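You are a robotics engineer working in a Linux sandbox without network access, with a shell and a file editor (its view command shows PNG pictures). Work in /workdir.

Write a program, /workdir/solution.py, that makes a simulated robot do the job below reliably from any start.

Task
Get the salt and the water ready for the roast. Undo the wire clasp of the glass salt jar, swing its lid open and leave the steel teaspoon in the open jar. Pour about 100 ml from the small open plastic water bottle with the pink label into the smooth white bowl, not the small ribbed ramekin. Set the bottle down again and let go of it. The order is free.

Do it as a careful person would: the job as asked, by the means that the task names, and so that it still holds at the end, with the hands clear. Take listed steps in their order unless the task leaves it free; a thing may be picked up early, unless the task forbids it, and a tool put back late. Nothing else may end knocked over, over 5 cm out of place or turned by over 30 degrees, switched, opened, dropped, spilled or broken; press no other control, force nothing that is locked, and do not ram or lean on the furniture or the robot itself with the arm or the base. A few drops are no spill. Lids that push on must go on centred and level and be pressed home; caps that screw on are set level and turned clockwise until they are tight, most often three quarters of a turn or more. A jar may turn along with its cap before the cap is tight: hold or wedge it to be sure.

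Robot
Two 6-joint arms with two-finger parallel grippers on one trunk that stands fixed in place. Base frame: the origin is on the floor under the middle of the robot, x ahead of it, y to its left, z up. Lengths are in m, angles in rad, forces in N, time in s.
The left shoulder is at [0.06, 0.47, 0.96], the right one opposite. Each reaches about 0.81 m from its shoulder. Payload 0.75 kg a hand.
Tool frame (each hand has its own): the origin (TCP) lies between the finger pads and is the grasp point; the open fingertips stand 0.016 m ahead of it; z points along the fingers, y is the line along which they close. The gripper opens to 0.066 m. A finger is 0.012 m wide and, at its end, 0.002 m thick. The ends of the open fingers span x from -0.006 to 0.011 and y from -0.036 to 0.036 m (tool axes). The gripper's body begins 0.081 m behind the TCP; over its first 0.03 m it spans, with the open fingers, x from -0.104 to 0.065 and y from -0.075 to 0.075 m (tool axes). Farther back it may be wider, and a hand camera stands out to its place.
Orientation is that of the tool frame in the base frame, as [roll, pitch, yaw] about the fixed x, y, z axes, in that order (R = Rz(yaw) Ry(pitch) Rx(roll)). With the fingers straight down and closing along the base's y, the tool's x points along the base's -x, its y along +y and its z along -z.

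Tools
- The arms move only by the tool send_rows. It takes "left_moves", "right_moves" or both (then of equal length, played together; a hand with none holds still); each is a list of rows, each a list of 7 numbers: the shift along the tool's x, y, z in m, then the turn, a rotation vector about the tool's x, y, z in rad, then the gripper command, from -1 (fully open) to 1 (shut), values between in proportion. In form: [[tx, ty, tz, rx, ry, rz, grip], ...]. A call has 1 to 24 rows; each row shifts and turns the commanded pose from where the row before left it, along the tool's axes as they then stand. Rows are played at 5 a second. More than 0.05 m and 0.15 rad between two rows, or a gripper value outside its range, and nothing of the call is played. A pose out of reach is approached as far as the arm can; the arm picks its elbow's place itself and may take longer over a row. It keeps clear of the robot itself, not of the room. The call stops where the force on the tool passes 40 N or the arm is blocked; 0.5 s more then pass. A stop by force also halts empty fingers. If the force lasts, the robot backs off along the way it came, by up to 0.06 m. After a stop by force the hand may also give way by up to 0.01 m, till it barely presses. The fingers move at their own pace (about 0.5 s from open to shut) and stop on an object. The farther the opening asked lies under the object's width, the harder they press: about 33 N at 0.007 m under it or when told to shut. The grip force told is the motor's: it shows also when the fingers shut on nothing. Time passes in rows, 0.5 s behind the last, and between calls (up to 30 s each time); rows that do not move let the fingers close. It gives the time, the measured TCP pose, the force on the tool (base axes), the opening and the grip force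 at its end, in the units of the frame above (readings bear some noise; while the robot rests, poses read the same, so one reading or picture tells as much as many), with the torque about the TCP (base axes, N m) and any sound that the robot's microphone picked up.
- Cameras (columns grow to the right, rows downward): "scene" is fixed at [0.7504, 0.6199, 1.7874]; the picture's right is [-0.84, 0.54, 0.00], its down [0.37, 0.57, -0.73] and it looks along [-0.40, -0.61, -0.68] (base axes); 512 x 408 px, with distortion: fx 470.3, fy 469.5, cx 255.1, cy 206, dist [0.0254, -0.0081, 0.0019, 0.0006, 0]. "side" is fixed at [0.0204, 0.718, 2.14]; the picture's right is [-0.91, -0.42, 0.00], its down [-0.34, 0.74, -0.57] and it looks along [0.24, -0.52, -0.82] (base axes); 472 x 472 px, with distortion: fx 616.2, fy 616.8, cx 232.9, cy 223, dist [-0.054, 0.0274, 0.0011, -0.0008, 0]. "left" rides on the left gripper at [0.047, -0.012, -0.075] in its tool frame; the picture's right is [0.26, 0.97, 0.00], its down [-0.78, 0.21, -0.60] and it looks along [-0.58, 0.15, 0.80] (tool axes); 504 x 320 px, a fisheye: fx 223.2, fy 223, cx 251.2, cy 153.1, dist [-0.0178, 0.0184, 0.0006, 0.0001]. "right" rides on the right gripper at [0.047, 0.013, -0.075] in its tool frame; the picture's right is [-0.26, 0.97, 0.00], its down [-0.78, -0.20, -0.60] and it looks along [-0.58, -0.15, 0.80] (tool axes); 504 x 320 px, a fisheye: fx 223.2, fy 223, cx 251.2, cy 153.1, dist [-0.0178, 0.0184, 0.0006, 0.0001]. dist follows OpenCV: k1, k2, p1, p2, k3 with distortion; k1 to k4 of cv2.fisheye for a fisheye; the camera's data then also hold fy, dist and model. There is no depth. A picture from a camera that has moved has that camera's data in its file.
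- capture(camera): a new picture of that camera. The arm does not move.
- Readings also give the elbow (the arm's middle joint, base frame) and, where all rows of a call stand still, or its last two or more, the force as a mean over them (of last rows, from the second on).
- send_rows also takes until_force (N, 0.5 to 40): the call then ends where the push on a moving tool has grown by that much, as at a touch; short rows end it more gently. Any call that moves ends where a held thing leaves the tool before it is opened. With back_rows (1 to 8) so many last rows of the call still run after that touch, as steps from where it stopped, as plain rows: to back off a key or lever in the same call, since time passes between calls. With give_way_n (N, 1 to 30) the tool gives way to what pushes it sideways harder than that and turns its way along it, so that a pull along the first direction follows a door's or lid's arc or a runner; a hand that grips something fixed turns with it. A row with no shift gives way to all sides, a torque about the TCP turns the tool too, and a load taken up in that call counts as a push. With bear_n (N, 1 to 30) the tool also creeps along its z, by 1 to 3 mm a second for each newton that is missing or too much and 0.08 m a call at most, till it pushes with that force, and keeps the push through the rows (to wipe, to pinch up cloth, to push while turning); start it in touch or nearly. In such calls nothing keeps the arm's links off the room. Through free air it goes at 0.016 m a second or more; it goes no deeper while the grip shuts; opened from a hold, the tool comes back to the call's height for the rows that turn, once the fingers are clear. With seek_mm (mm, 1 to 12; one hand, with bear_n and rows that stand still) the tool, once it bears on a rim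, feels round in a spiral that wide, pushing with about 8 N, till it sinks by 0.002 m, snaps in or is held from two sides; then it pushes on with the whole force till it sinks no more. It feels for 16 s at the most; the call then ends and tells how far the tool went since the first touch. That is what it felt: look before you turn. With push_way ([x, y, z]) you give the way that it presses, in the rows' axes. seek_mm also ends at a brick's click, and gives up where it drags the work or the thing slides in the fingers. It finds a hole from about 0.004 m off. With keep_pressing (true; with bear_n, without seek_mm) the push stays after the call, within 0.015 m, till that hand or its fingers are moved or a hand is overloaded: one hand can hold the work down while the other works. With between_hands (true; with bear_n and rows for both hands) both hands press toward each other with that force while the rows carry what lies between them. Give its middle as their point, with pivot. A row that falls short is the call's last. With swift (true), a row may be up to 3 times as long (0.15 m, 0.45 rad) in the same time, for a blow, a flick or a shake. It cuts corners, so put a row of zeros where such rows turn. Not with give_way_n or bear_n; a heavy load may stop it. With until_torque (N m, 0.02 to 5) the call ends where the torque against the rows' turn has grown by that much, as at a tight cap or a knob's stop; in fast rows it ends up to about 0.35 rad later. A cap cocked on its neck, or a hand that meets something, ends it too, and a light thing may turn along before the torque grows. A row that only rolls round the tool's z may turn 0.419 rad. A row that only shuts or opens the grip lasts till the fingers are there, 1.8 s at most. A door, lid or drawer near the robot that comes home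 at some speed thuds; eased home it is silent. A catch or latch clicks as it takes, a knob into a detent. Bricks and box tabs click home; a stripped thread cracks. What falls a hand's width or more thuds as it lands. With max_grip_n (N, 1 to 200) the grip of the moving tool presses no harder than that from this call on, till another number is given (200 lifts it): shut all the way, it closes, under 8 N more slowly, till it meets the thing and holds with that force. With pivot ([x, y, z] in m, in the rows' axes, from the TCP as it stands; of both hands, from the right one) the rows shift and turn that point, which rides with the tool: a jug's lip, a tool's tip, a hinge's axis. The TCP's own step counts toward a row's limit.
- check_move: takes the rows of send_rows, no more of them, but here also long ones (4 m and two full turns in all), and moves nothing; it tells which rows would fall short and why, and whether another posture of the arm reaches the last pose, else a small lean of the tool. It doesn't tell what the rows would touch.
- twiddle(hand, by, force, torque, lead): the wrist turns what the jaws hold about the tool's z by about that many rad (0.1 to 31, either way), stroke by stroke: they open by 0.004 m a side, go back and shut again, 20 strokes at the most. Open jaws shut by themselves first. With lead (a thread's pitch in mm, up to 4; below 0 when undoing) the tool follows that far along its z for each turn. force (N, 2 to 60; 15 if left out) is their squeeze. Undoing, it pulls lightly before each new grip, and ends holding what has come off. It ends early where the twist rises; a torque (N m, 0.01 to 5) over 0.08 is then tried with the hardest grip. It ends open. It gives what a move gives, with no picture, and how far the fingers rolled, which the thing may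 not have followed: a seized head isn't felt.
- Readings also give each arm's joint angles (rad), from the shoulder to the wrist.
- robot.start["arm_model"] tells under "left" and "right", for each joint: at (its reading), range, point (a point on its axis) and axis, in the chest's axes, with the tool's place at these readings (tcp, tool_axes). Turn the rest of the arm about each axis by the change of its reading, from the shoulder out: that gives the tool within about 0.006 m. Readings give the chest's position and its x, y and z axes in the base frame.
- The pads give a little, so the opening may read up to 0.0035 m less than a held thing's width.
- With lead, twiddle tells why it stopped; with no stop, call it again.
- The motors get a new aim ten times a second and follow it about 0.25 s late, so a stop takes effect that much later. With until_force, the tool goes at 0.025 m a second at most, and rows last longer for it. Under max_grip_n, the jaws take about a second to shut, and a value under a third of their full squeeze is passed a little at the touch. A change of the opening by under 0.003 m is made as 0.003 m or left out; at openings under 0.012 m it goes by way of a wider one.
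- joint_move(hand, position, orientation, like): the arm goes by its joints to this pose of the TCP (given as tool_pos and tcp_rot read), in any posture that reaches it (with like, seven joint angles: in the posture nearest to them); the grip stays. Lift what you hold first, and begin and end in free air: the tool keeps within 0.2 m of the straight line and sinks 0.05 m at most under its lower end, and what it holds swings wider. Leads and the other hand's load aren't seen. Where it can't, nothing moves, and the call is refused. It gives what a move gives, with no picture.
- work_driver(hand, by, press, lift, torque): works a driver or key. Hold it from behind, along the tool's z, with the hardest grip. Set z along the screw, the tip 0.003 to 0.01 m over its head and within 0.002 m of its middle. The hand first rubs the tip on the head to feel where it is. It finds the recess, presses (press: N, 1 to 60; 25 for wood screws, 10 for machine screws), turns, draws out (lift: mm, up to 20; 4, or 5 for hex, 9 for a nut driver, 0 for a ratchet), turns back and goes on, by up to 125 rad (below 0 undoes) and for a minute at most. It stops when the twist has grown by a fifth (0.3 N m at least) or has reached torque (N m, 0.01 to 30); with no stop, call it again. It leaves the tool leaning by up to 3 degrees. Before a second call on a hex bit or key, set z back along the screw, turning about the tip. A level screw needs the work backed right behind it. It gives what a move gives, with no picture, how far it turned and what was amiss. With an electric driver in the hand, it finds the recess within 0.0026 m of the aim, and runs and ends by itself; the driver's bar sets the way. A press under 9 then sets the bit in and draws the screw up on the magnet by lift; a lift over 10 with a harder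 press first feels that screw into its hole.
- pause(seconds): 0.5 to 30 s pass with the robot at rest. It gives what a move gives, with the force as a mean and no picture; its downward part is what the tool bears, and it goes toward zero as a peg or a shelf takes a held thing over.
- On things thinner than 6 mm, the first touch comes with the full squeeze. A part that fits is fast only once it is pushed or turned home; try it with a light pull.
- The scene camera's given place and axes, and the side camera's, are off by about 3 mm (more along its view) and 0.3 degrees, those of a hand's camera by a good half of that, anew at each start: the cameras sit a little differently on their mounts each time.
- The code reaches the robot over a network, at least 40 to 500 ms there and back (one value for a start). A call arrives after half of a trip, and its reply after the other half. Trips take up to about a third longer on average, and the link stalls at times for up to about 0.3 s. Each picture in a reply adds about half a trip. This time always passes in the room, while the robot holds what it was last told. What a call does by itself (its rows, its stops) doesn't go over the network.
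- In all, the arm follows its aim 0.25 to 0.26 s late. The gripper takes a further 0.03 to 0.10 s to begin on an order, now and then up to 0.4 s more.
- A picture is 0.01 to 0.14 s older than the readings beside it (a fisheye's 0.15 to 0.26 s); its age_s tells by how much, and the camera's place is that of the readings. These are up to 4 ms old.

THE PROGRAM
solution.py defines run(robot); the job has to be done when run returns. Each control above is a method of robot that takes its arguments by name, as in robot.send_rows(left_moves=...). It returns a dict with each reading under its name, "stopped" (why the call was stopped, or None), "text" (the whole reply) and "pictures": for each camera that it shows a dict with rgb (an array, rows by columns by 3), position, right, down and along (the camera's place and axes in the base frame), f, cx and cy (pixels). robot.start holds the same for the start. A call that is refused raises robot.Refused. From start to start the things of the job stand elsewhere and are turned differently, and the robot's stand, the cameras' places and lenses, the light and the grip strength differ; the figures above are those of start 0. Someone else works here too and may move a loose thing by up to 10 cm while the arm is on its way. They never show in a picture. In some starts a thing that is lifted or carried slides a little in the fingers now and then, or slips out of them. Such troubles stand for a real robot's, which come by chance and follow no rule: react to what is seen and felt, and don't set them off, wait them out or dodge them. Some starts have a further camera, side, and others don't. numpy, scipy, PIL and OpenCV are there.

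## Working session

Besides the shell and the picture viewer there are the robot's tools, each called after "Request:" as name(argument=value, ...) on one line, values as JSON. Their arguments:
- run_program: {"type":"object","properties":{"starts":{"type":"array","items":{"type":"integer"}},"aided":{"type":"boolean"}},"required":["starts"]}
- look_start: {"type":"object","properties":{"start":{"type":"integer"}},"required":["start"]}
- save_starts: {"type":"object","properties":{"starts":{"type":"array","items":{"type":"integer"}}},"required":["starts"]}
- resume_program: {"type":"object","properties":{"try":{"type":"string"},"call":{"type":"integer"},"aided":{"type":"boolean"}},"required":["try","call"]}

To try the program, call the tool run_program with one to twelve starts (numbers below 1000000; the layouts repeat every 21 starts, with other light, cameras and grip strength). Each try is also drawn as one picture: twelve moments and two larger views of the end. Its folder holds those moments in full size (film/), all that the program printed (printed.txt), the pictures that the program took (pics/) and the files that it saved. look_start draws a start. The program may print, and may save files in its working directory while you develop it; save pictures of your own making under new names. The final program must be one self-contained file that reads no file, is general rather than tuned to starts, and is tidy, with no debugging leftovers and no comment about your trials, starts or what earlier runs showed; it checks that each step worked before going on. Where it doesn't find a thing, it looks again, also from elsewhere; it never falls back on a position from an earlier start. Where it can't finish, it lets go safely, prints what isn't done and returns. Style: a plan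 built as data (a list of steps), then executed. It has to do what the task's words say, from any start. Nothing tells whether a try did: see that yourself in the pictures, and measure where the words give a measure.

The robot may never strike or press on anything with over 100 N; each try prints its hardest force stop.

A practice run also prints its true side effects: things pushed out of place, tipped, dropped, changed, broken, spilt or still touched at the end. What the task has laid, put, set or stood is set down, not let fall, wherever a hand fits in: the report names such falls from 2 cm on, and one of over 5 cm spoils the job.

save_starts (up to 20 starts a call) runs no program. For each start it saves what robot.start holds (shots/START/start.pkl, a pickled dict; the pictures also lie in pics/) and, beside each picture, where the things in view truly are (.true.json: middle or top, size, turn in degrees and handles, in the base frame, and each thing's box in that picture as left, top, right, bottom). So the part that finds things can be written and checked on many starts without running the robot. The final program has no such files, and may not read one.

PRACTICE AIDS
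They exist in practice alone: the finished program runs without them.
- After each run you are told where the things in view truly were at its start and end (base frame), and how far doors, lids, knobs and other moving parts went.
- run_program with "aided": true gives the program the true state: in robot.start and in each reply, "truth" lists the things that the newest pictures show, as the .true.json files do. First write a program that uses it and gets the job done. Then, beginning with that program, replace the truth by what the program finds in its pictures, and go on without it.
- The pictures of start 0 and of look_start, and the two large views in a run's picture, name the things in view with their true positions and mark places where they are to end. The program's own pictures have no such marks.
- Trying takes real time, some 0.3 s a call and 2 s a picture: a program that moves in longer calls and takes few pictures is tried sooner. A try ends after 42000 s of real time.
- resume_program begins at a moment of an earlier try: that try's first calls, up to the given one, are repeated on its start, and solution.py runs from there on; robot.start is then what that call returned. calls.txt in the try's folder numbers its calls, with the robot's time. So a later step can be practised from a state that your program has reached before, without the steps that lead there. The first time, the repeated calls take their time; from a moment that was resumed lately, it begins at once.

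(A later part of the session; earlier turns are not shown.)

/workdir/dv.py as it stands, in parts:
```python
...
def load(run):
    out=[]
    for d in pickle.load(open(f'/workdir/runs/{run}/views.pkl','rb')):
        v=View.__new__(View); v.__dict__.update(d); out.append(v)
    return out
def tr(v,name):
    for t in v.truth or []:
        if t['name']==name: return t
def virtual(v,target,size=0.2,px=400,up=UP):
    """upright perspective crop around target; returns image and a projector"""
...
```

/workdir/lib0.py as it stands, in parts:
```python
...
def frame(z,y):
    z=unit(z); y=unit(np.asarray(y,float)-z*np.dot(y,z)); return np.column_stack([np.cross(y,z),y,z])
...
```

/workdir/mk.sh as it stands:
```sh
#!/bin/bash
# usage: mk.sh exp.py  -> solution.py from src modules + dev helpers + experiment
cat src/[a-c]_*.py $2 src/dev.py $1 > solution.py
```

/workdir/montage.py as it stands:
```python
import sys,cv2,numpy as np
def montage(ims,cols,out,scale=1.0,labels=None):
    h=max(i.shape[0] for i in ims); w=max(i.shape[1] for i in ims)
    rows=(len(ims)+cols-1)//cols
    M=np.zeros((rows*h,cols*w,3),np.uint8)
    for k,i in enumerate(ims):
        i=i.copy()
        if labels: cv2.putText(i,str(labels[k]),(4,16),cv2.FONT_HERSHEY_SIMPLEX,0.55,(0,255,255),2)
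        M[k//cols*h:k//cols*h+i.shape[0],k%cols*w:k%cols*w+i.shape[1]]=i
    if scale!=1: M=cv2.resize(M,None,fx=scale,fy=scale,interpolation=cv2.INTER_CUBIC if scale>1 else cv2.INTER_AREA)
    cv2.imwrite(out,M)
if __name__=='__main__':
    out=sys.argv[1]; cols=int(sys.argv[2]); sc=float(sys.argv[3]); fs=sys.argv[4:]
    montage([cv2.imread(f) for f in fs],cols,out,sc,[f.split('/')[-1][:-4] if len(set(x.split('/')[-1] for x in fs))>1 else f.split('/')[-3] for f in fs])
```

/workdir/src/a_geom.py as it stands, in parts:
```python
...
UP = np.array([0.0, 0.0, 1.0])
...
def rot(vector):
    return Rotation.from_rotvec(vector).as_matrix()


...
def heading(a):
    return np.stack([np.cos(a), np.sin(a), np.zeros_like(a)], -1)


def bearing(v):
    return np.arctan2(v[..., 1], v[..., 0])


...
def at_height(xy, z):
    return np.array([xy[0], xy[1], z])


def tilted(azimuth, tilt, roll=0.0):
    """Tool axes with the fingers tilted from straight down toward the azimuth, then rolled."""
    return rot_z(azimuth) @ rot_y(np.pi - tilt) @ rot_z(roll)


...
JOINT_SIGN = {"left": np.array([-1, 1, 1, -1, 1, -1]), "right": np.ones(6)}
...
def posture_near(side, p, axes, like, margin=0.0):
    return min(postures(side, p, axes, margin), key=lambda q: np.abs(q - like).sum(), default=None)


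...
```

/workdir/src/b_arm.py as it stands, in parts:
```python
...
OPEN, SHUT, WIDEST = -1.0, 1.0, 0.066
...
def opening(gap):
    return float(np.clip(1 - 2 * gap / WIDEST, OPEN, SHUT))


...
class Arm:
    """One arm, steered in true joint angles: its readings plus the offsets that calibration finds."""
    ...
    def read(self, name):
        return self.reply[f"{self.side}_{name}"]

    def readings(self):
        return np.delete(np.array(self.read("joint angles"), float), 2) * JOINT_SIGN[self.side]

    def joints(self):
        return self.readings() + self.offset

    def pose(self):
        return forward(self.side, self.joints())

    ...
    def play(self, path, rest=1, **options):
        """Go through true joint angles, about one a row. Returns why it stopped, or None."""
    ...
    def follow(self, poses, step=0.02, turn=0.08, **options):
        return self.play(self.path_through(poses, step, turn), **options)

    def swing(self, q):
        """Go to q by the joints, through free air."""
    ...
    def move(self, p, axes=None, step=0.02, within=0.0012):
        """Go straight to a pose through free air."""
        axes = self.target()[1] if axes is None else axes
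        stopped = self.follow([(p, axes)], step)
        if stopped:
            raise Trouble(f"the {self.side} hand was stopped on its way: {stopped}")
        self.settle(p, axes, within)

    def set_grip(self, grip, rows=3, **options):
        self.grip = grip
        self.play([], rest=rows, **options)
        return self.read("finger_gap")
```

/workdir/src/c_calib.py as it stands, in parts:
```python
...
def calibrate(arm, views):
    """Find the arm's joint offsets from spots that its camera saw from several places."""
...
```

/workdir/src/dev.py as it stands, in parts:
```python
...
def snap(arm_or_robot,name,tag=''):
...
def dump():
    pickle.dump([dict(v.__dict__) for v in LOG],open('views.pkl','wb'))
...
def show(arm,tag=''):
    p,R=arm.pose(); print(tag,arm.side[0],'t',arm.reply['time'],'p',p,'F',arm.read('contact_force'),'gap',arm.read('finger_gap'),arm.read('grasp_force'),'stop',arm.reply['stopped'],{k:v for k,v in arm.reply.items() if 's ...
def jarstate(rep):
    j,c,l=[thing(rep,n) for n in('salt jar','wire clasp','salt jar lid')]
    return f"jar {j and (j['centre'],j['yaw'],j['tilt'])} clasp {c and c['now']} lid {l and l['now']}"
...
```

View /workdir/v/a.png

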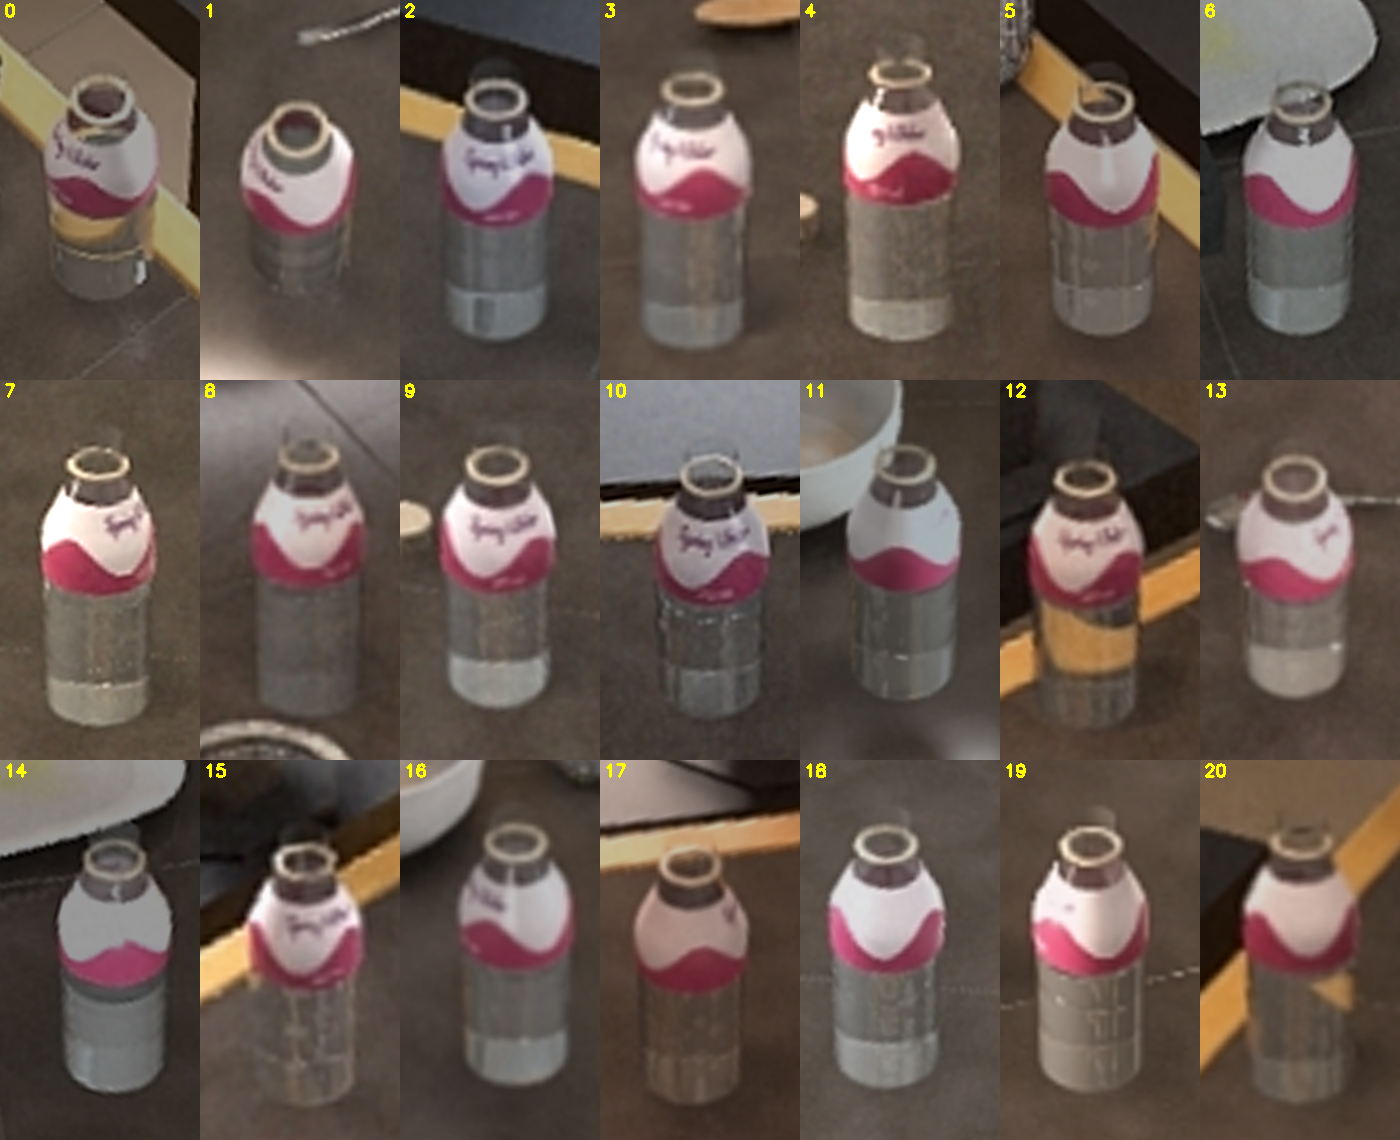

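```bash
cd /workdir
cat > e4.py <<'E'
def run(robot):
    R=Arm(robot,'right'); R.offset=np.radians([0,0.14,0.05,2.5,-2.55,-0.19])
    T={t['name']:t for t in robot.start['truth']}
    jar=np.array(T['salt jar']['centre'])+[.005,.006,0]; ca=bearing(np.array(T['wire clasp']['handles'][0])-T['salt jar']['centre'])
    o=heading(ca)
    Q=tilted(ca+np.pi,0,np.pi/2)
    for P in ([.3,-.3,1.15],[.4,-.2,1.12],at_height(jar+o*.04,1.10)):
        q=posture_near('right',np.array(P),Q,R.joints()); R.play([R.joints()+(q-R.joints())*t for t in np.linspace(0,1,12)[1:]],rest=0)
        print('miss',((R.joints()-q)*1e3).round(),R.reply['time'],R.read('tool_pos'))
        for i in range(5):
            R.reply=robot.pause(seconds=0.5 if i<4 else 3); print('    ',((R.joints()-q)*1e3).round(),R.reply['time'],R.read('tool_pos'))
    R.set_grip(SHUT)
    R.move(at_height(jar+o*.04,1.046+.016+.004),Q); show(R); snap(R,'right');snap(R,'scene')
    for r in np.arange(.046,.112,.004):
        R.follow([(at_height(jar+o*r,1.046+.016),Q)]); p=R.pose()[0]
        print('r %.3f at %.4f z %.4f'%(r,(p-jar)@o,p[2]-.016),'F',R.read('contact_force'),jarstate(R.reply),R.reply['stopped'],[l for l in R.reply['text'].split('\n') if 'sound' in l or 'hear' in l])
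        snap(R,'scene')
    R.follow([(at_height(jar+o*r,1.12),Q)]); print(jarstate(R.reply)); snap(R,'scene')
    dump()
E
./mk.sh e4.py
```

```text
(no output)
```

Request:
run_program(starts=[0], aided=true)

```text
start 0: the program ran to its end; ended at 57 s after 62 calls; force stops 0; side effects: none; picture: runs/006_start0/film.png
truly, at the start (base frame, m): wire clasp middle [0.324, -0.158, 1.029], turned to 0.0 degrees (shut 0.0, open 150.0); salt jar lid middle [0.381, -0.154, 1.03], turned to -0.0 degrees (shut 0.0, open 125.0); teaspoon middle [0.372, 0.078, 0.897], turned 45.0 degrees; salt jar middle [0.381, -0.154, 0.954], turned -86.0 degrees; water bottle middle [0.371, 0.182, 0.971], turned 89.0 degrees; white bowl middle [0.687, -0.089, 0.925], turned -69.0 degrees; potato chunk middle [0.331, -0.418, 0.963], turned -29.0 degrees; rosemary sprig middle [0.371, -0.397, 0.959], turned 14.0 degrees; potato chunk middle [0.271, -0.449, 0.97], turned -120.0 degrees; rosemary sprig middle [0.372, -0.428, 0.966], turned -92.0 degrees; potato chunk middle [0.366, -0.397, 0.931], turned -54.0 degrees; potato chunk middle [0.291, -0.434, 0.936], turned 79.0 degrees; green pepper strip middle [0.415, -0.368, 0.939], turned 179.0 degrees; potato chunk middle [0.327, -0.418, 0.93], turned 132.0 degrees; potato chunk middle [0.404, -0.387, 0.939], turned 109.0 degrees; water bottle cap middle [0.45, 0.27, 0.898], turned -180.0 degrees
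truly, at the end (base frame, m): wire clasp middle [0.324, -0.158, 1.029], turned to 0.0 degrees (shut 0.0, open 150.0); salt jar lid middle [0.381, -0.154, 1.03], turned to -0.0 degrees (shut 0.0, open 125.0); teaspoon middle [0.372, 0.078, 0.897], turned 45.0 degrees; salt jar middle [0.381, -0.154, 0.954], turned -86.0 degrees; water bottle middle [0.371, 0.182, 0.971], turned 89.0 degrees; white bowl middle [0.687, -0.089, 0.925], turned -69.0 degrees; rosemary sprig middle [0.371, -0.397, 0.959], turned 14.0 degrees; potato chunk middle [0.331, -0.418, 0.963], turned -29.0 degrees; green pepper strip middle [0.415, -0.368, 0.939], turned 179.0 degrees; potato chunk middle [0.366, -0.397, 0.931], turned -54.0 degrees; potato chunk middle [0.404, -0.387, 0.939], turned 109.0 degrees; potato chunk middle [0.271, -0.449, 0.97], turned -120.0 degrees; potato chunk middle [0.327, -0.418, 0.93], turned 132.0 degrees; rosemary sprig middle [0.372, -0.428, 0.966], turned -92.0 degrees; potato chunk middle [0.291, -0.434, 0.936], turned 79.0 degrees; potato chunk middle [0.462, -0.362, 0.931], turned -125.0 degrees
truly, parts that move: wire clasp turns from 0 (shut) to 150 (open) degrees: 0 at the start, 0 to 0 on the way, 0 at the end; salt jar lid turns from 0 (shut) to 125 (open) degrees: -0 at the start, -0 to -0 on the way, -0 at the end
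.1238]
     [-1.  1. -8.  6. -0.  1.] 21.0 [0.3984, -0.2115, 1.1242]
miss [-2.  9. -5.  7. -5.  1.] 23.8 [0.3484, -0.1607, 1.0992]
     [-2.  9. -5.  7. -5.  1.] 24.8 [0.3482, -0.1608, 1.0992]
     [-2.  9. -3.  7. -5.  1.] 25.9 [0.348, -0.1608, 1.0992]
     [-2.  9. -3.  7. -5.  1.] 26.9 [0.3479, -0.1609, 1.0992]
     [-2.  8. -2.  7. -5.  1.] 28.0 [0.3477, -0.1608, 1.0993]
     [-0.  8. -2.  7. -7.  1.] 31.5 [0.3473, -0.1609, 1.0996]
 r t 38.1 p [ 0.3476 -0.1495  1.0657] F [3.3, 2.7, 7.8] gap 0.0 25.8 stop None {}
r 0.046 at 0.0456 z 1.0421 F [14.4, 15.1, 8.5] jar ([0.381, -0.154, 0.954], -86.0, 0) clasp 0.0 lid -0.0 None []
r 0.050 at 0.0492 z 1.0422 F [14.5, 15.0, 8.1] jar ([0.381, -0.154, 0.954], -86.0, 0) clasp 0.0 lid -0.0 None []
r 0.054 at 0.0539 z 1.0432 F [14.2, 14.8, 8.0] jar ([0.381, -0.154, 0.954], -86.0, 0) clasp 0.0 lid -0.0 None []
r 0.058 at 0.0572 z 1.0444 F [14.6, 15.5, 7.7] jar ([0.381, -0.154, 0.954], -86.0, 0) clasp 0.0 lid -0.0 None []
r 0.062 at 0.0598 z 1.0434 F [16.6, 14.9, 7.2] jar ([0.38, -0.154, 0.955], -86.0, 1) clasp 0.0 lid -0.0 None []
r 0.066 at 0.0640 z 1.0427 F [14.9, 15.0, 7.5] jar ([0.378, -0.155, 0.956], -86.0, 2) clasp 0.0 lid -0.0 None []
r 0.070 at 0.0680 z 1.0436 F [15.5, 15.2, 8.6] jar ([0.377, -0.154, 0.957], -86.0, 4) clasp 0.0 lid -0.0 None []
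r 0.074 at 0.0739 z 1.0443 F [13.3, 14.9, 8.0] jar ([0.381, -0.154, 0.954], -86.0, 0) clasp 0.0 lid -0.0 None []
r 0.078 at 0.0784 z 1.0438 F [12.0, 14.6, 7.2] jar ([0.381, -0.154, 0.954], -86.0, 0) clasp 0.0 lid -0.0 None []
r 0.082 at 0.0815 z 1.0451 F [13.4, 13.9, 7.8] jar ([0.381, -0.154, 0.954], -86.0, 0) clasp 0.0 lid -0.0 None []
r 0.086 at 0.0860 z 1.0451 F [12.0, 14.1, 7.2] jar ([0.381, -0.154, 0.954], -86.0, 0) clasp 0.0 lid -0.0 None []
r 0.090 at 0.0896 z 1.0443 F [11.5, 14.8, 7.4] jar ([0.381, -0.154, 0.954], -86.0, 0) clasp 0.0 lid -0.0 None []
r 0.094 at 0.0937 z 1.0448 F [12.5, 13.8, 7.7] jar ([0.381, -0.154, 0.954], -86.0, 0) clasp 0.0 lid -0.0 None []
r 0.098 at 0.0976 z 1.0446 F [11.5, 15.3, 7.6] jar ([0.381, -0.154, 0.954], -86.0, 0) clasp 0.0 lid -0.0 None []
r 0.102 at 0.1027 z 1.0442 F [11.3, 14.2, 7.9] jar ([0.381, -0.154, 0.954], -86.0, 0) clasp 0.0 lid -0.0 None []
r 0.106 at 0.1054 z 1.0443 F [11.2, 13.9, 6.5] jar ([0.381, -0.154, 0.954], -86.0, 0) clasp 0.0 lid -0.0 None []
r 0.110 at 0.1103 z 1.0444 F [11.1, 13.6, 7.1] jar ([0.381, -0.154, 0.954], -86.0, 0) clasp 0.0 lid -0.0 None []
jar ([0.381, -0.154, 0.954], -86.0, 0) clasp 0.0 lid -0.0
```

```bash
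cd /workdir; head -12 runs/006_start0/printed.txt; cat >> src/dev.py <<'E'
def snd(rep): return [l for l in rep['text'].split('\n') if 'sound' in l or 'hear' in l]
E
cat > e5.py <<'E'
def run(robot):
    R=Arm(robot,'right'); R.offset=np.radians([0,0.14,0.05,2.5,-2.55,-0.19])
    T={t['name']:t for t in robot.start['truth']}
    jar=np.array(T['salt jar']['centre'])+[.005,.006,0]; ca=bearing(np.array(T['wire clasp']['handles'][0])-T['salt jar']['centre'])
    o=heading(ca)
    Q=tilted(ca+np.pi,0,np.pi/2)
    def st(tag):
        p=R.pose()[0]; print(tag,'r %.4f z %.4f'%((p-jar)@o,p[2]-.016),'F',R.read('contact_force'),'gap',R.read('finger_gap'),R.read('grasp_force'),jarstate(R.reply),R.reply['stopped'],snd(R.reply))
    R.swing(posture_near('right',at_height(jar+o*.054,1.10),Q,R.joints()))
    R.set_grip(SHUT)
    R.move(at_height(jar+o*.054,1.058+.016),Q); st('above')
    for z in np.arange(1.054,1.029,-.004):
        R.follow([(at_height(jar+o*.054,z+.016),Q)]); st('down %.3f'%z)
    snap(R,'right');snap(R,'scene');snap(R,'side')
    for g in (.006,.012,.018,.024,.032,.04,.05):
        R.grip=opening(g); R.follow([(at_height(jar+o*(.054+g/2),z+.016),Q)],rest=3); st('open %.3f'%g); snap(R,'right')
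    R.follow([(at_height(jar+o*(.054+g/2),1.10),Q)]); st('up'); snap(R,'scene');snap(R,'right')
    dump()
E
./mk.sh e5.py
```

```text
miss [-2. -2. -4.  2. -5. -3.] 2.8 [0.2984, -0.3117, 1.1533]
     [-2. -2. -4.  2. -5. -2.] 3.8 [0.2983, -0.312, 1.1531]
     [-2. -2. -2.  2. -5. -2.] 4.9 [0.2983, -0.3121, 1.153]
     [-2. -2. -2.  2. -5. -2.] 5.9 [0.2982, -0.3122, 1.1529]
     [-3. -4. -2.  2. -5. -2.] 7.0 [0.298, -0.3124, 1.1527]
     [-3. -4.  0.  2. -6.  0.] 10.5 [0.2979, -0.3127, 1.1526]
miss [-3. -5. -0.  4. -1.  1.] 13.3 [0.398, -0.2126, 1.1234]
     [-3. -1. -3.  6. -0.  1.] 14.3 [0.3984, -0.2121, 1.1233]
     [-3. -1. -5.  6. -0.  1.] 15.4 [0.3984, -0.212, 1.1235]
     [-3. -1. -5.  6. -0.  1.] 16.4 [0.3984, -0.2119, 1.1237]
     [-3.  1. -7.  6. -0.  1.] 17.5 [0.3984, -0.2118, 1.1238]
     [-1.  1. -8.  6. -0.  1.] 21.0 [0.3984, -0.2115, 1.1242]
```

Request:
run_program(starts=[0], aided=true)

```text
start 0: the program ran to its end; ended at 26 s after 31 calls; force stops 0; side effects: none; picture: runs/007_start0/film.png
truly, at the start (base frame, m): wire clasp middle [0.324, -0.158, 1.029], turned to 0.0 degrees (shut 0.0, open 150.0); salt jar lid middle [0.381, -0.154, 1.03], turned to -0.0 degrees (shut 0.0, open 125.0); teaspoon middle [0.372, 0.078, 0.897], turned 45.0 degrees; salt jar middle [0.381, -0.154, 0.954], turned -86.0 degrees; water bottle middle [0.371, 0.182, 0.971], turned 89.0 degrees; white bowl middle [0.687, -0.089, 0.925], turned -69.0 degrees; potato chunk middle [0.331, -0.418, 0.963], turned -29.0 degrees; rosemary sprig middle [0.371, -0.397, 0.959], turned 14.0 degrees; potato chunk middle [0.271, -0.449, 0.97], turned -120.0 degrees; rosemary sprig middle [0.372, -0.428, 0.966], turned -92.0 degrees; potato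 chunk middle [0.366, -0.397, 0.931], turned -54.0 degrees; potato chunk middle [0.291, -0.434, 0.936], turned 79.0 degrees; green pepper strip middle [0.415, -0.368, 0.939], turned 179.0 degrees; potato chunk middle [0.327, -0.418, 0.93], turned 132.0 degrees; potato chunk middle [0.404, -0.387, 0.939], turned 109.0 degrees; water bottle cap middle [0.45, 0.27, 0.898], turned -180.0 degrees
truly, at the end (base frame, m): wire clasp middle [0.3, -0.153, 1.01], turned to 72.6 degrees (shut 0.0, open 150.0); salt jar lid middle [0.382, -0.152, 1.03], turned to -0.0 degrees (shut 0.0, open 125.0); teaspoon middle [0.372, 0.078, 0.897], turned 45.0 degrees; salt jar middle [0.382, -0.152, 0.954], turned -89.0 degrees; water bottle middle [0.371, 0.182, 0.971], turned 89.0 degrees; white bowl middle [0.687, -0.089, 0.925], turned -69.0 degrees; rosemary sprig middle [0.371, -0.397, 0.959], turned 14.0 degrees; green pepper strip middle [0.415, -0.368, 0.939], turned 179.0 degrees; potato chunk middle [0.331, -0.418, 0.963], turned -29.0 degrees; potato chunk middle [0.366, -0.397, 0.931], turned -54.0 degrees; potato chunk middle [0.404, -0.387, 0.939], turned 109.0 degrees; rosemary sprig middle [0.497, -0.353, 0.966], turned 134.0 degrees; potato chunk middle [0.462, -0.362, 0.931], turned -125.0 degrees; orange pepper strip middle [0.461, -0.378, 0.948], turned 161.0 degrees; red pepper strip middle [0.432, -0.395, 0.945], turned -143.0 degrees; rosemary sprig middle [0.372, -0.428, 0.966], turned -92.0 degrees
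truly, parts that move: wire clasp turns from 0 (shut) to 150 (open) degrees: 0 at the start, 0 to 72.6 on the way, 72.6 at the end; salt jar lid turns from 0 (shut) to 125 (open) degrees: -0 at the start, -0 to -0 on the way, -0 at the end
above r 0.0537 z 1.0570 F [12.2, 14.4, 7.6] gap 0.0 25.9 jar ([0.381, -0.154, 0.954], -86.0, 0) clasp 0.0 lid -0.0 None []
down 1.054 r 0.0536 z 1.0553 F [14.0, 14.5, 8.3] gap 0.0 25.4 jar ([0.381, -0.154, 0.954], -86.0, 0) clasp 0.0 lid -0.0 None []
down 1.050 r 0.0544 z 1.0510 F [14.0, 15.8, 9.0] gap 0.0 25.8 jar ([0.381, -0.154, 0.954], -86.0, 0) clasp 0.0 lid -0.0 None []
down 1.046 r 0.0539 z 1.0474 F [13.6, 14.2, 7.8] gap 0.0 25.9 jar ([0.381, -0.154, 0.954], -86.0, 0) clasp 0.0 lid -0.0 None []
down 1.042 r 0.0542 z 1.0423 F [13.8, 14.9, 7.8] gap 0.0 26.2 jar ([0.381, -0.154, 0.954], -86.0, 0) clasp 0.0 lid -0.0 None []
down 1.038 r 0.0542 z 1.0390 F [12.9, 13.6, 7.2] gap 0.0 26.3 jar ([0.381, -0.154, 0.954], -86.0, 0) clasp 0.0 lid -0.0 None []
down 1.034 r 0.0543 z 1.0360 F [12.9, 16.6, 8.7] gap 0.0 25.3 jar ([0.381, -0.154, 0.954], -86.0, 0) clasp 0.0 lid -0.0 None []
down 1.030 r 0.0535 z 1.0342 F [13.1, 15.6, 10.8] gap 0.0 25.6 jar ([0.381, -0.154, 0.954], -86.0, 0) clasp 0.0 lid -0.0 None []
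open 0.006 r 0.0568 z 1.0322 F [10.6, 11.1, 5.2] gap 0.0059 0.0 jar ([0.381, -0.154, 0.954], -86.0, 0) clasp 21.1 lid -0.0 None []
open 0.012 r 0.0602 z 1.0310 F [12.3, 13.2, 5.6] gap 0.0121 0.2 jar ([0.381, -0.154, 0.954], -87.0, 0) clasp 21.1 lid -0.0 None []
open 0.018 r 0.0625 z 1.0306 F [13.1, 15.1, 6.1] gap 0.018 0.1 jar ([0.381, -0.154, 0.954], -87.0, 0) clasp 36.7 lid -0.0 None []
open 0.024 r 0.0648 z 1.0306 F [14.0, 14.6, 5.5] gap 0.0239 0.1 jar ([0.381, -0.153, 0.954], -88.0, 0) clasp 36.7 lid -0.0 None []
open 0.032 r 0.0702 z 1.0314 F [8.0, 7.4, 0.6] gap 0.032 0.1 jar ([0.381, -0.153, 0.954], -88.0, 0) clasp 72.6 lid -0.0 None []
open 0.040 r 0.0735 z 1.0310 F [11.8, 14.8, 6.9] gap 0.04 0.0 jar ([0.381, -0.153, 0.954], -88.0, 0) clasp 72.6 lid -0.0 None []
open 0.050 r 0.0790 z 1.0314 F [13.0, 14.9, 6.8] gap 0.05 0.0 jar ([0.382, -0.152, 0.954], -89.0, 0) clasp 72.6 lid -0.0 None []
up r 0.0803 z 1.0882 F [-9.1, -11.1, -8.9] gap 0.05 0.0 jar ([0.382, -0.152, 0.954], -89.0, 0) clasp 72.6 lid -0.0 None []
```

```bash
cd /workdir
python3 - <<'E'
import re
s=open('/workdir/src/b_arm.py').read()
s=s.replace('''        return np.delete(np.array(self.read("joint angles"), float), 2) * JOINT_SIGN[self.side]
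''','''        """The joint angles as read, sharpened by the finer reading of the tool's pose."""
        q = np.delete(np.array(self.read("joint angles"), float), 2) * JOINT_SIGN[self.side]
        axes = Rotation.from_euler("xyz", self.read("tcp_rot")).as_matrix()
        exact = posture_near(self.side, np.array(self.read("tool_pos"), float), axes, q)
        return q if exact is None or np.abs(exact - q).max() > 0.006 else exact
''')
open('/workdir/src/b_arm.py','w').write(s)
E
cat > e6.py <<'E'
def run(robot):
    R=Arm(robot,'right'); R.offset=np.radians([0,0.14,0.05,2.5,-2.55,-0.19]); R.grip=opening(.05)
    jar=np.array([0.382, -0.152, 0.954])+[.005,.005,0]; ca=np.radians(-89-90)
    o=heading(ca)
    def st(tag):
        p=R.pose()[0]; print(tag,'r %.4f z %.4f'%((p-jar)@o,p[2]-.016),'F',R.read('contact_force'),'gap',R.read('finger_gap'),R.read('grasp_force'),jarstate(R.reply),R.reply['stopped'],snd(R.reply))
    Q=tilted(ca+np.pi,0,0)
    R.grip=opening(.035)
    R.swing(posture_near('right',at_height(jar+o*.056,1.10),Q,R.joints()))
    R.move(at_height(jar+o*.056,1.07),Q); snap(R,'right')
    R.move(at_height(jar+o*.056,1.027+.016),Q); st('at'); snap(R,'right')
    R.set_grip(SHUT,8,max_grip_n=12); st('shut'); snap(R,'right')
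    H=at_height(jar-o*.054,1.023); v=at_height(jar+o*.056,1.033)-H; ax=np.cross(o,UP)
    def arc(a): return H+rot(ax*np.radians(a))@v+[0,0,.01]
    for a in (2,4,6,10,15,20,30,40):
        R.follow([(arc(a),Q)]); st('lift %d'%a)
    snap(R,'scene');snap(R,'right')
    R.set_grip(opening(.035),5); st('let go'); R.set_grip(opening(.035),10); st('let go')
    snap(R,'scene');snap(R,'right')
    dump()
E
./mk.sh e6.py
```

```text
(no output)
```

Request:
resume_program(try="007_start0", call=31, aided=true)

```text
start 0: the program ran to its end; ended at 50 s after 22 calls; force stops 0; side effects: none; picture: runs/008_start0/film.png
truly, at the start (base frame, m): wire clasp middle [0.324, -0.158, 1.029], turned to 0.0 degrees (shut 0.0, open 150.0); salt jar lid middle [0.381, -0.154, 1.03], turned to -0.0 degrees (shut 0.0, open 125.0); teaspoon middle [0.372, 0.078, 0.897], turned 45.0 degrees; salt jar middle [0.381, -0.154, 0.954], turned -86.0 degrees; water bottle middle [0.371, 0.182, 0.971], turned 89.0 degrees; white bowl middle [0.687, -0.089, 0.925], turned -69.0 degrees; potato chunk middle [0.331, -0.418, 0.963], turned -29.0 degrees; rosemary sprig middle [0.371, -0.397, 0.959], turned 14.0 degrees; potato chunk middle [0.271, -0.449, 0.97], turned -120.0 degrees; rosemary sprig middle [0.372, -0.428, 0.966], turned -92.0 degrees; potato chunk middle [0.366, -0.397, 0.931], turned -54.0 degrees; potato chunk middle [0.291, -0.434, 0.936], turned 79.0 degrees; green pepper strip middle [0.415, -0.368, 0.939], turned 179.0 degrees; potato chunk middle [0.327, -0.418, 0.93], turned 132.0 degrees; potato chunk middle [0.404, -0.387, 0.939], turned 109.0 degrees; water bottle cap middle [0.45, 0.27, 0.898], turned -180.0 degrees
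truly, at the end (base frame, m): wire clasp middle [0.3, -0.155, 1.01], turned to 72.6 degrees (shut 0.0, open 150.0); salt jar lid middle [0.381, -0.152, 1.03], turned to -0.0 degrees (shut 0.0, open 125.0); teaspoon middle [0.372, 0.078, 0.897], turned 45.0 degrees; salt jar middle [0.381, -0.152, 0.954], turned -88.0 degrees; water bottle middle [0.371, 0.182, 0.971], turned 89.0 degrees; white bowl middle [0.687, -0.089, 0.925], turned -69.0 degrees; green pepper strip middle [0.415, -0.368, 0.939], turned 179.0 degrees; rosemary sprig middle [0.497, -0.353, 0.966], turned 134.0 degrees; rosemary sprig middle [0.371, -0.397, 0.959], turned 14.0 degrees; potato chunk middle [0.462, -0.362, 0.931], turned -125.0 degrees; red onion slice middle [0.536, -0.316, 0.938], turned -153.0 degrees; orange pepper strip middle [0.461, -0.378, 0.948], turned 161.0 degrees; potato chunk middle [0.404, -0.387, 0.939], turned 109.0 degrees; potato chunk middle [0.504, -0.334, 0.923], turned 114.0 degrees; potato chunk middle [0.366, -0.397, 0.931], turned -54.0 degrees; potato chunk middle [0.536, -0.341, 0.955], turned 23.0 degrees
truly, parts that move: wire clasp turns from 0 (shut) to 150 (open) degrees: 0 at the start, 0 to 72.6 on the way, 72.6 at the end; salt jar lid turns from 0 (shut) to 125 (open) degrees: -0 at the start, -0 to -0 on the way, -0 at the end
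at r 0.0561 z 1.0272 F [12.0, 15.1, 7.3] gap 0.0349 0.0 jar ([0.382, -0.152, 0.954], -89.0, 0) clasp 72.6 lid -0.0 None []
shut r 0.0562 z 1.0274 F [7.8, 10.3, 1.9] gap 0.0124 10.2 jar ([0.381, -0.152, 0.954], -88.0, 0) clasp 72.6 lid 0.0 None []
lift 2 r 0.0560 z 1.0341 F [-5.4, -5.6, -5.0] gap 0.0 19.9 jar ([0.381, -0.152, 0.954], -88.0, 0) clasp 72.6 lid -0.0 stopped in row 2 (right hand): the held thing left the tool; the commanded pose is now the measured one []
lift 4 r 0.0559 z 1.0343 F [-11.7, -13.6, -9.4] gap 0.0 19.5 jar ([0.381, -0.152, 0.954], -88.0, 0) clasp 72.6 lid -0.0 None []
lift 6 r 0.0548 z 1.0377 F [-11.6, -13.0, -10.1] gap 0.0 19.5 jar ([0.381, -0.152, 0.954], -88.0, 0) clasp 72.6 lid -0.0 None []
lift 10 r 0.0533 z 1.0460 F [-13.0, -14.4, -9.7] gap 0.0 19.7 jar ([0.381, -0.152, 0.954], -88.0, 0) clasp 72.6 lid -0.0 None []
lift 15 r 0.0507 z 1.0547 F [-12.9, -14.7, -11.1] gap 0.0 20.2 jar ([0.381, -0.152, 0.954], -88.0, 0) clasp 72.6 lid -0.0 None []
lift 20 r 0.0469 z 1.0640 F [-13.4, -13.5, -11.3] gap 0.0 19.5 jar ([0.381, -0.152, 0.954], -88.0, 0) clasp 72.6 lid -0.0 None []
lift 30 r 0.0366 z 1.0803 F [-12.0, -12.7, -10.4] gap 0.0 19.3 jar ([0.381, -0.152, 0.954], -88.0, 0) clasp 72.6 lid -0.0 None []
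lift 40 r 0.0246 z 1.0953 F [-16.7, -16.0, -14.5] gap 0.0 19.3 jar ([0.381, -0.152, 0.954], -88.0, 0) clasp 72.6 lid -0.0 None []
let go r 0.0238 z 1.0956 F [-15.9, -14.3, -13.7] gap 0.0349 0.0 jar ([0.381, -0.152, 0.954], -88.0, 0) clasp 72.6 lid -0.0 None []
let go r 0.0235 z 1.0959 F [-11.5, -13.1, -9.5] gap 0.0349 0.1 jar ([0.381, -0.152, 0.954], -88.0, 0) clasp 72.6 lid -0.0 None []
```

```bash
cd /workdir; cat > t8.py <<'E'
from dv import *
ims=[]
for run in sys.argv[1].split(','):
  V=load(run)
  for i,v in enumerate(V):
    if len(sys.argv)>4 and str(i) not in sys.argv[4].split(','): continue
    if v.fisheye: ims.append(cv2.resize(v.rgb[::-1,::-1,::-1][120:,102:402],(600,400),interpolation=cv2.INTER_CUBIC))
    else:
        t=tr(v,sys.argv[2]); ims.append(virtual(v,np.array(t['centre'])+[0,0,.07],float(sys.argv[3]),400)[0])
montage(ims,3,'v/a.png',1,list(range(len(ims))))
E
python3 t8.py 008_start0 'salt jar' 0.25 0,1,2,3,4
```

```text
(no output)
```

View /workdir/v/a.png

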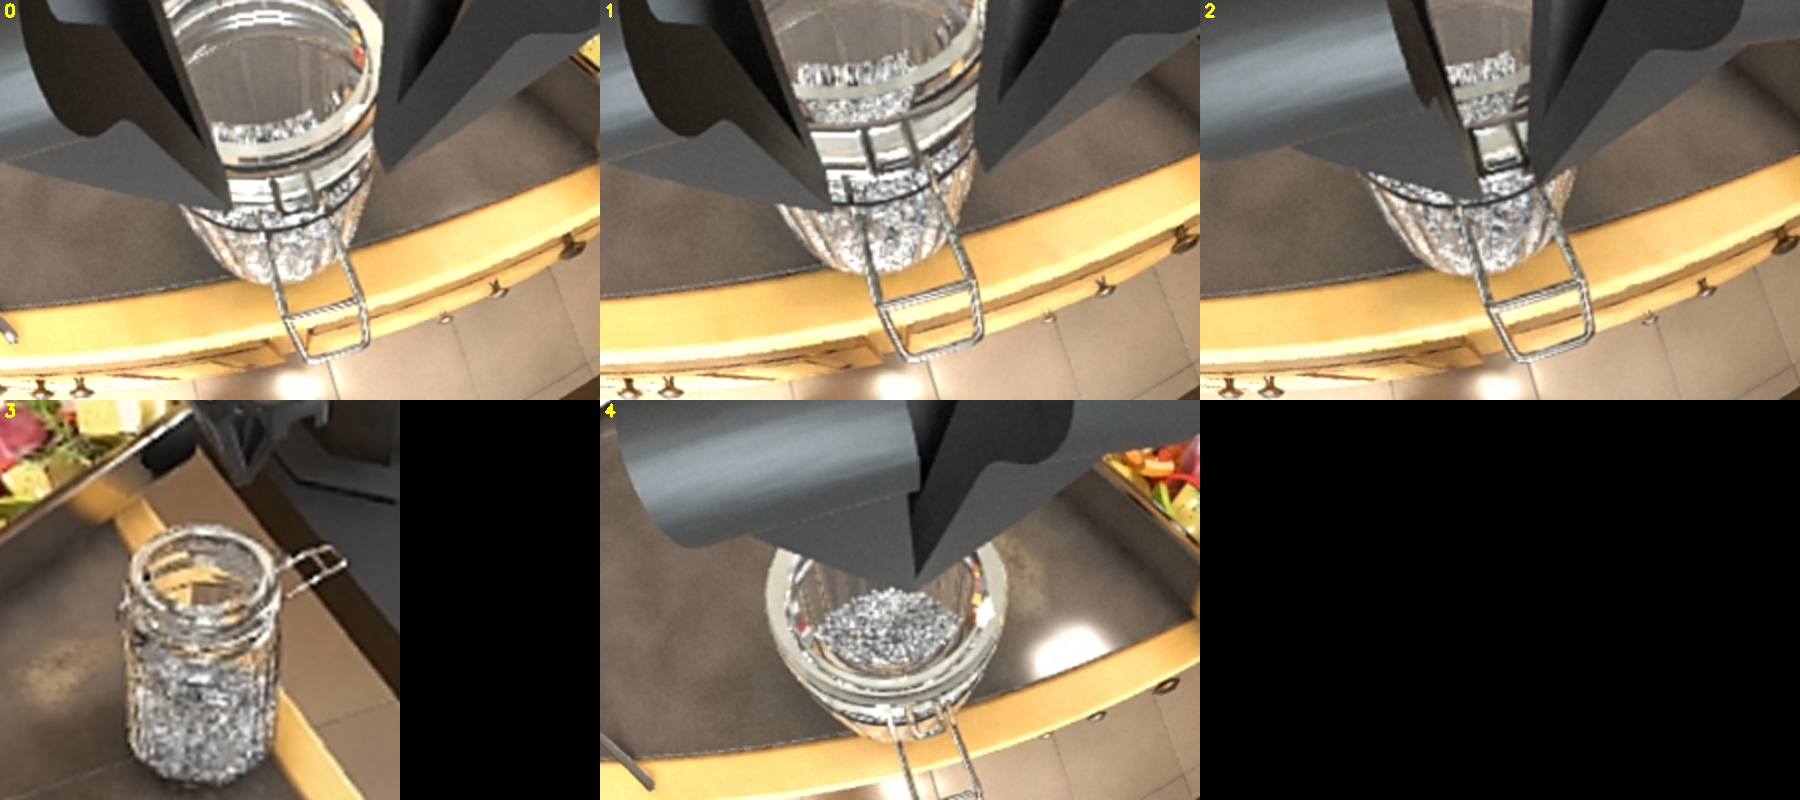

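```bash
cd /workdir; python3 - <<'E'
s=open('e6.py').read()
s=s.replace("R.move(at_height(jar+o*.056,1.027+.016),Q)","R.move(at_height(jar+o*.058,1.019+.016),Q)")
s=s.replace("v=at_height(jar+o*.056,1.033)-H","v=at_height(jar+o*.058,1.033)-H").replace("+[0,0,.01]","+[0,0,.002]").replace("(2,4,6,10,15,20,30,40)","(1,2,3,4,6,10,15,20,30,40)")
open('e6.py','w').write(s)
E
./mk.sh e6.py
```

```text
(no output)
```

Request:
resume_program(try="007_start0", call=31, aided=true)

```text
start 0: the program ran to its end; ended at 51 s after 24 calls; force stops 0; side effects: none; picture: runs/009_start0/film.png
truly, at the start (base frame, m): wire clasp middle [0.324, -0.158, 1.029], turned to 0.0 degrees (shut 0.0, open 150.0); salt jar lid middle [0.381, -0.154, 1.03], turned to -0.0 degrees (shut 0.0, open 125.0); teaspoon middle [0.372, 0.078, 0.897], turned 45.0 degrees; salt jar middle [0.381, -0.154, 0.954], turned -86.0 degrees; water bottle middle [0.371, 0.182, 0.971], turned 89.0 degrees; white bowl middle [0.687, -0.089, 0.925], turned -69.0 degrees; potato chunk middle [0.331, -0.418, 0.963], turned -29.0 degrees; rosemary sprig middle [0.371, -0.397, 0.959], turned 14.0 degrees; potato chunk middle [0.271, -0.449, 0.97], turned -120.0 degrees; rosemary sprig middle [0.372, -0.428, 0.966], turned -92.0 degrees; potato chunk middle [0.366, -0.397, 0.931], turned -54.0 degrees; potato chunk middle [0.291, -0.434, 0.936], turned 79.0 degrees; green pepper strip middle [0.415, -0.368, 0.939], turned 179.0 degrees; potato chunk middle [0.327, -0.418, 0.93], turned 132.0 degrees; potato chunk middle [0.404, -0.387, 0.939], turned 109.0 degrees; water bottle cap middle [0.45, 0.27, 0.898], turned -180.0 degrees
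truly, at the end (base frame, m): wire clasp middle [0.299, -0.155, 1.01], turned to 72.6 degrees (shut 0.0, open 150.0); salt jar lid middle [0.381, -0.152, 1.03], turned to -0.0 degrees (shut 0.0, open 125.0); teaspoon middle [0.372, 0.078, 0.897], turned 45.0 degrees; salt jar middle [0.381, -0.152, 0.954], turned -88.0 degrees; water bottle middle [0.371, 0.182, 0.971], turned 89.0 degrees; white bowl middle [0.687, -0.089, 0.925], turned -69.0 degrees; green pepper strip middle [0.415, -0.368, 0.939], turned 179.0 degrees; rosemary sprig middle [0.497, -0.353, 0.966], turned 134.0 degrees; rosemary sprig middle [0.371, -0.397, 0.959], turned 14.0 degrees; potato chunk middle [0.462, -0.362, 0.931], turned -125.0 degrees; orange pepper strip middle [0.461, -0.378, 0.948], turned 161.0 degrees; red onion slice middle [0.536, -0.316, 0.938], turned -153.0 degrees; potato chunk middle [0.404, -0.387, 0.939], turned 109.0 degrees; potato chunk middle [0.504, -0.334, 0.923], turned 114.0 degrees; potato chunk middle [0.366, -0.397, 0.931], turned -54.0 degrees; red pepper strip middle [0.432, -0.395, 0.945], turned -143.0 degrees
truly, parts that move: wire clasp turns from 0 (shut) to 150 (open) degrees: 0 at the start, 0 to 72.6 on the way, 72.6 at the end; salt jar lid turns from 0 (shut) to 125 (open) degrees: -0 at the start, -0 to 41.1 on the way, -0 at the end
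at r 0.0575 z 1.0191 F [13.4, 14.5, 6.3] gap 0.0349 0.1 jar ([0.382, -0.152, 0.954], -89.0, 0) clasp 72.6 lid -0.0 None []
shut r 0.0583 z 1.0191 F [9.4, 11.1, 2.9] gap 0.0126 10.4 jar ([0.381, -0.152, 0.954], -89.0, 0) clasp 72.6 lid 0.0 None []
lift 1 r 0.0588 z 1.0247 F [-10.4, -12.8, -9.8] gap 0.0126 10.9 jar ([0.381, -0.152, 0.954], -88.0, 0) clasp 72.6 lid 2.8 None []
lift 2 r 0.0584 z 1.0262 F [-11.2, -13.6, -8.9] gap 0.0126 10.2 jar ([0.381, -0.152, 0.954], -88.0, 0) clasp 72.6 lid 3.6 None []
lift 3 r 0.0581 z 1.0277 F [-11.1, -13.5, -10.4] gap 0.0126 10.7 jar ([0.381, -0.152, 0.954], -88.0, 0) clasp 72.6 lid 4.4 None []
lift 4 r 0.0580 z 1.0301 F [-11.3, -14.6, -9.9] gap 0.0126 10.7 jar ([0.381, -0.152, 0.954], -88.0, 0) clasp 72.6 lid 5.5 None []
lift 6 r 0.0574 z 1.0335 F [-11.9, -13.7, -10.6] gap 0.0126 11.3 jar ([0.381, -0.152, 0.954], -88.0, 0) clasp 72.6 lid 7.4 None []
lift 10 r 0.0557 z 1.0413 F [-11.7, -12.3, -10.9] gap 0.0126 10.7 jar ([0.381, -0.152, 0.954], -88.0, 0) clasp 72.6 lid 11.4 None []
lift 15 r 0.0530 z 1.0500 F [-13.2, -13.2, -12.3] gap 0.0126 10.9 jar ([0.381, -0.152, 0.954], -88.0, 0) clasp 72.6 lid 16.0 None []
lift 20 r 0.0493 z 1.0589 F [-13.2, -12.9, -11.0] gap 0.0126 10.6 jar ([0.381, -0.152, 0.954], -88.0, 0) clasp 72.6 lid 21.1 None []
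lift 30 r 0.0397 z 1.0762 F [-15.0, -13.6, -13.2] gap 0.0126 10.4 jar ([0.381, -0.152, 0.954], -88.0, 0) clasp 72.6 lid 31.1 None []
lift 40 r 0.0273 z 1.0912 F [-16.9, -14.7, -15.3] gap 0.0128 11.1 jar ([0.381, -0.152, 0.954], -88.0, 0) clasp 72.6 lid 41.1 None []
let go r 0.0265 z 1.0914 F [-5.5, -5.6, -4.4] gap 0.0346 0.0 jar ([0.381, -0.152, 0.954], -88.0, 0) clasp 72.6 lid -0.0 None ['heard: thud']
let go r 0.0264 z 1.0914 F [-4.2, -4.0, -2.8] gap 0.0346 0.0 jar ([0.381, -0.152, 0.954], -88.0, 0) clasp 72.6 lid -0.0 None []
```

```bash
cd /workdir
cat > e7.py <<'E'
def run(robot):
    R=Arm(robot,'right'); R.offset=np.radians([0,0.14,0.05,2.5,-2.55,-0.19]); R.grip=SHUT
    jar=np.array([0.382, -0.152, 0.954])+[.005,.005,0]; ca=np.radians(-89-90)
    o=heading(ca); t=np.cross(UP,o)
    def st(tag):
        p,A=R.pose(); p=p+A[:,2]*.016; print(tag,'r %.4f z %.4f'%((p-jar)@o,p[2]),jarstate(R.reply),R.reply['stopped'] or '',snd(R.reply) or '')
    Q=R.pose()[1]
    def tip(r,z,tt=0): return (at_height(jar+o*r+t*tt,z)-Q[:,2]*.016,Q)
    R.move(*tip(.09,1.05)); 
    for r,z in ((.095,1.02),(.095,1.0),(.093,.985),(.088,.975)):
        R.follow([tip(r,z)]); st('clasp')
    R.follow([tip(.1,1.0),tip(.1,1.08)]); st('up')
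    Q=tilted(np.radians(75),np.radians(62),np.pi/2)
    R.swing(posture_near('right',*tip(.07,1.08,.03),R.joints()))
    R.move(*tip(.066,1.02,.012)); st('pre');snap(R,'scene');snap(R,'side')
    R.move(*tip(.054,1.017,-.008)); st('under');snap(R,'scene');snap(R,'side');snap(R,'right')
    for a,rad in ((0,.108),(4,.107),(8,.105),(12,.10),(18,.092),(25,.085),(35,.08),(50,.08),(60,.08),(70,.08),(75,.08),(80,.08),(85,.08),(90,.08),(100,.08)):
        R.follow([tip(-.054+rad*np.cos(np.radians(a)),1.023+rad*np.sin(np.radians(a)),-.008)],step=.01); st('lift %d'%a)
        if a in (25,60,100): snap(R,'scene');snap(R,'side')
    dump()
E
./mk.sh e7.py
```

```text
(no output)
```

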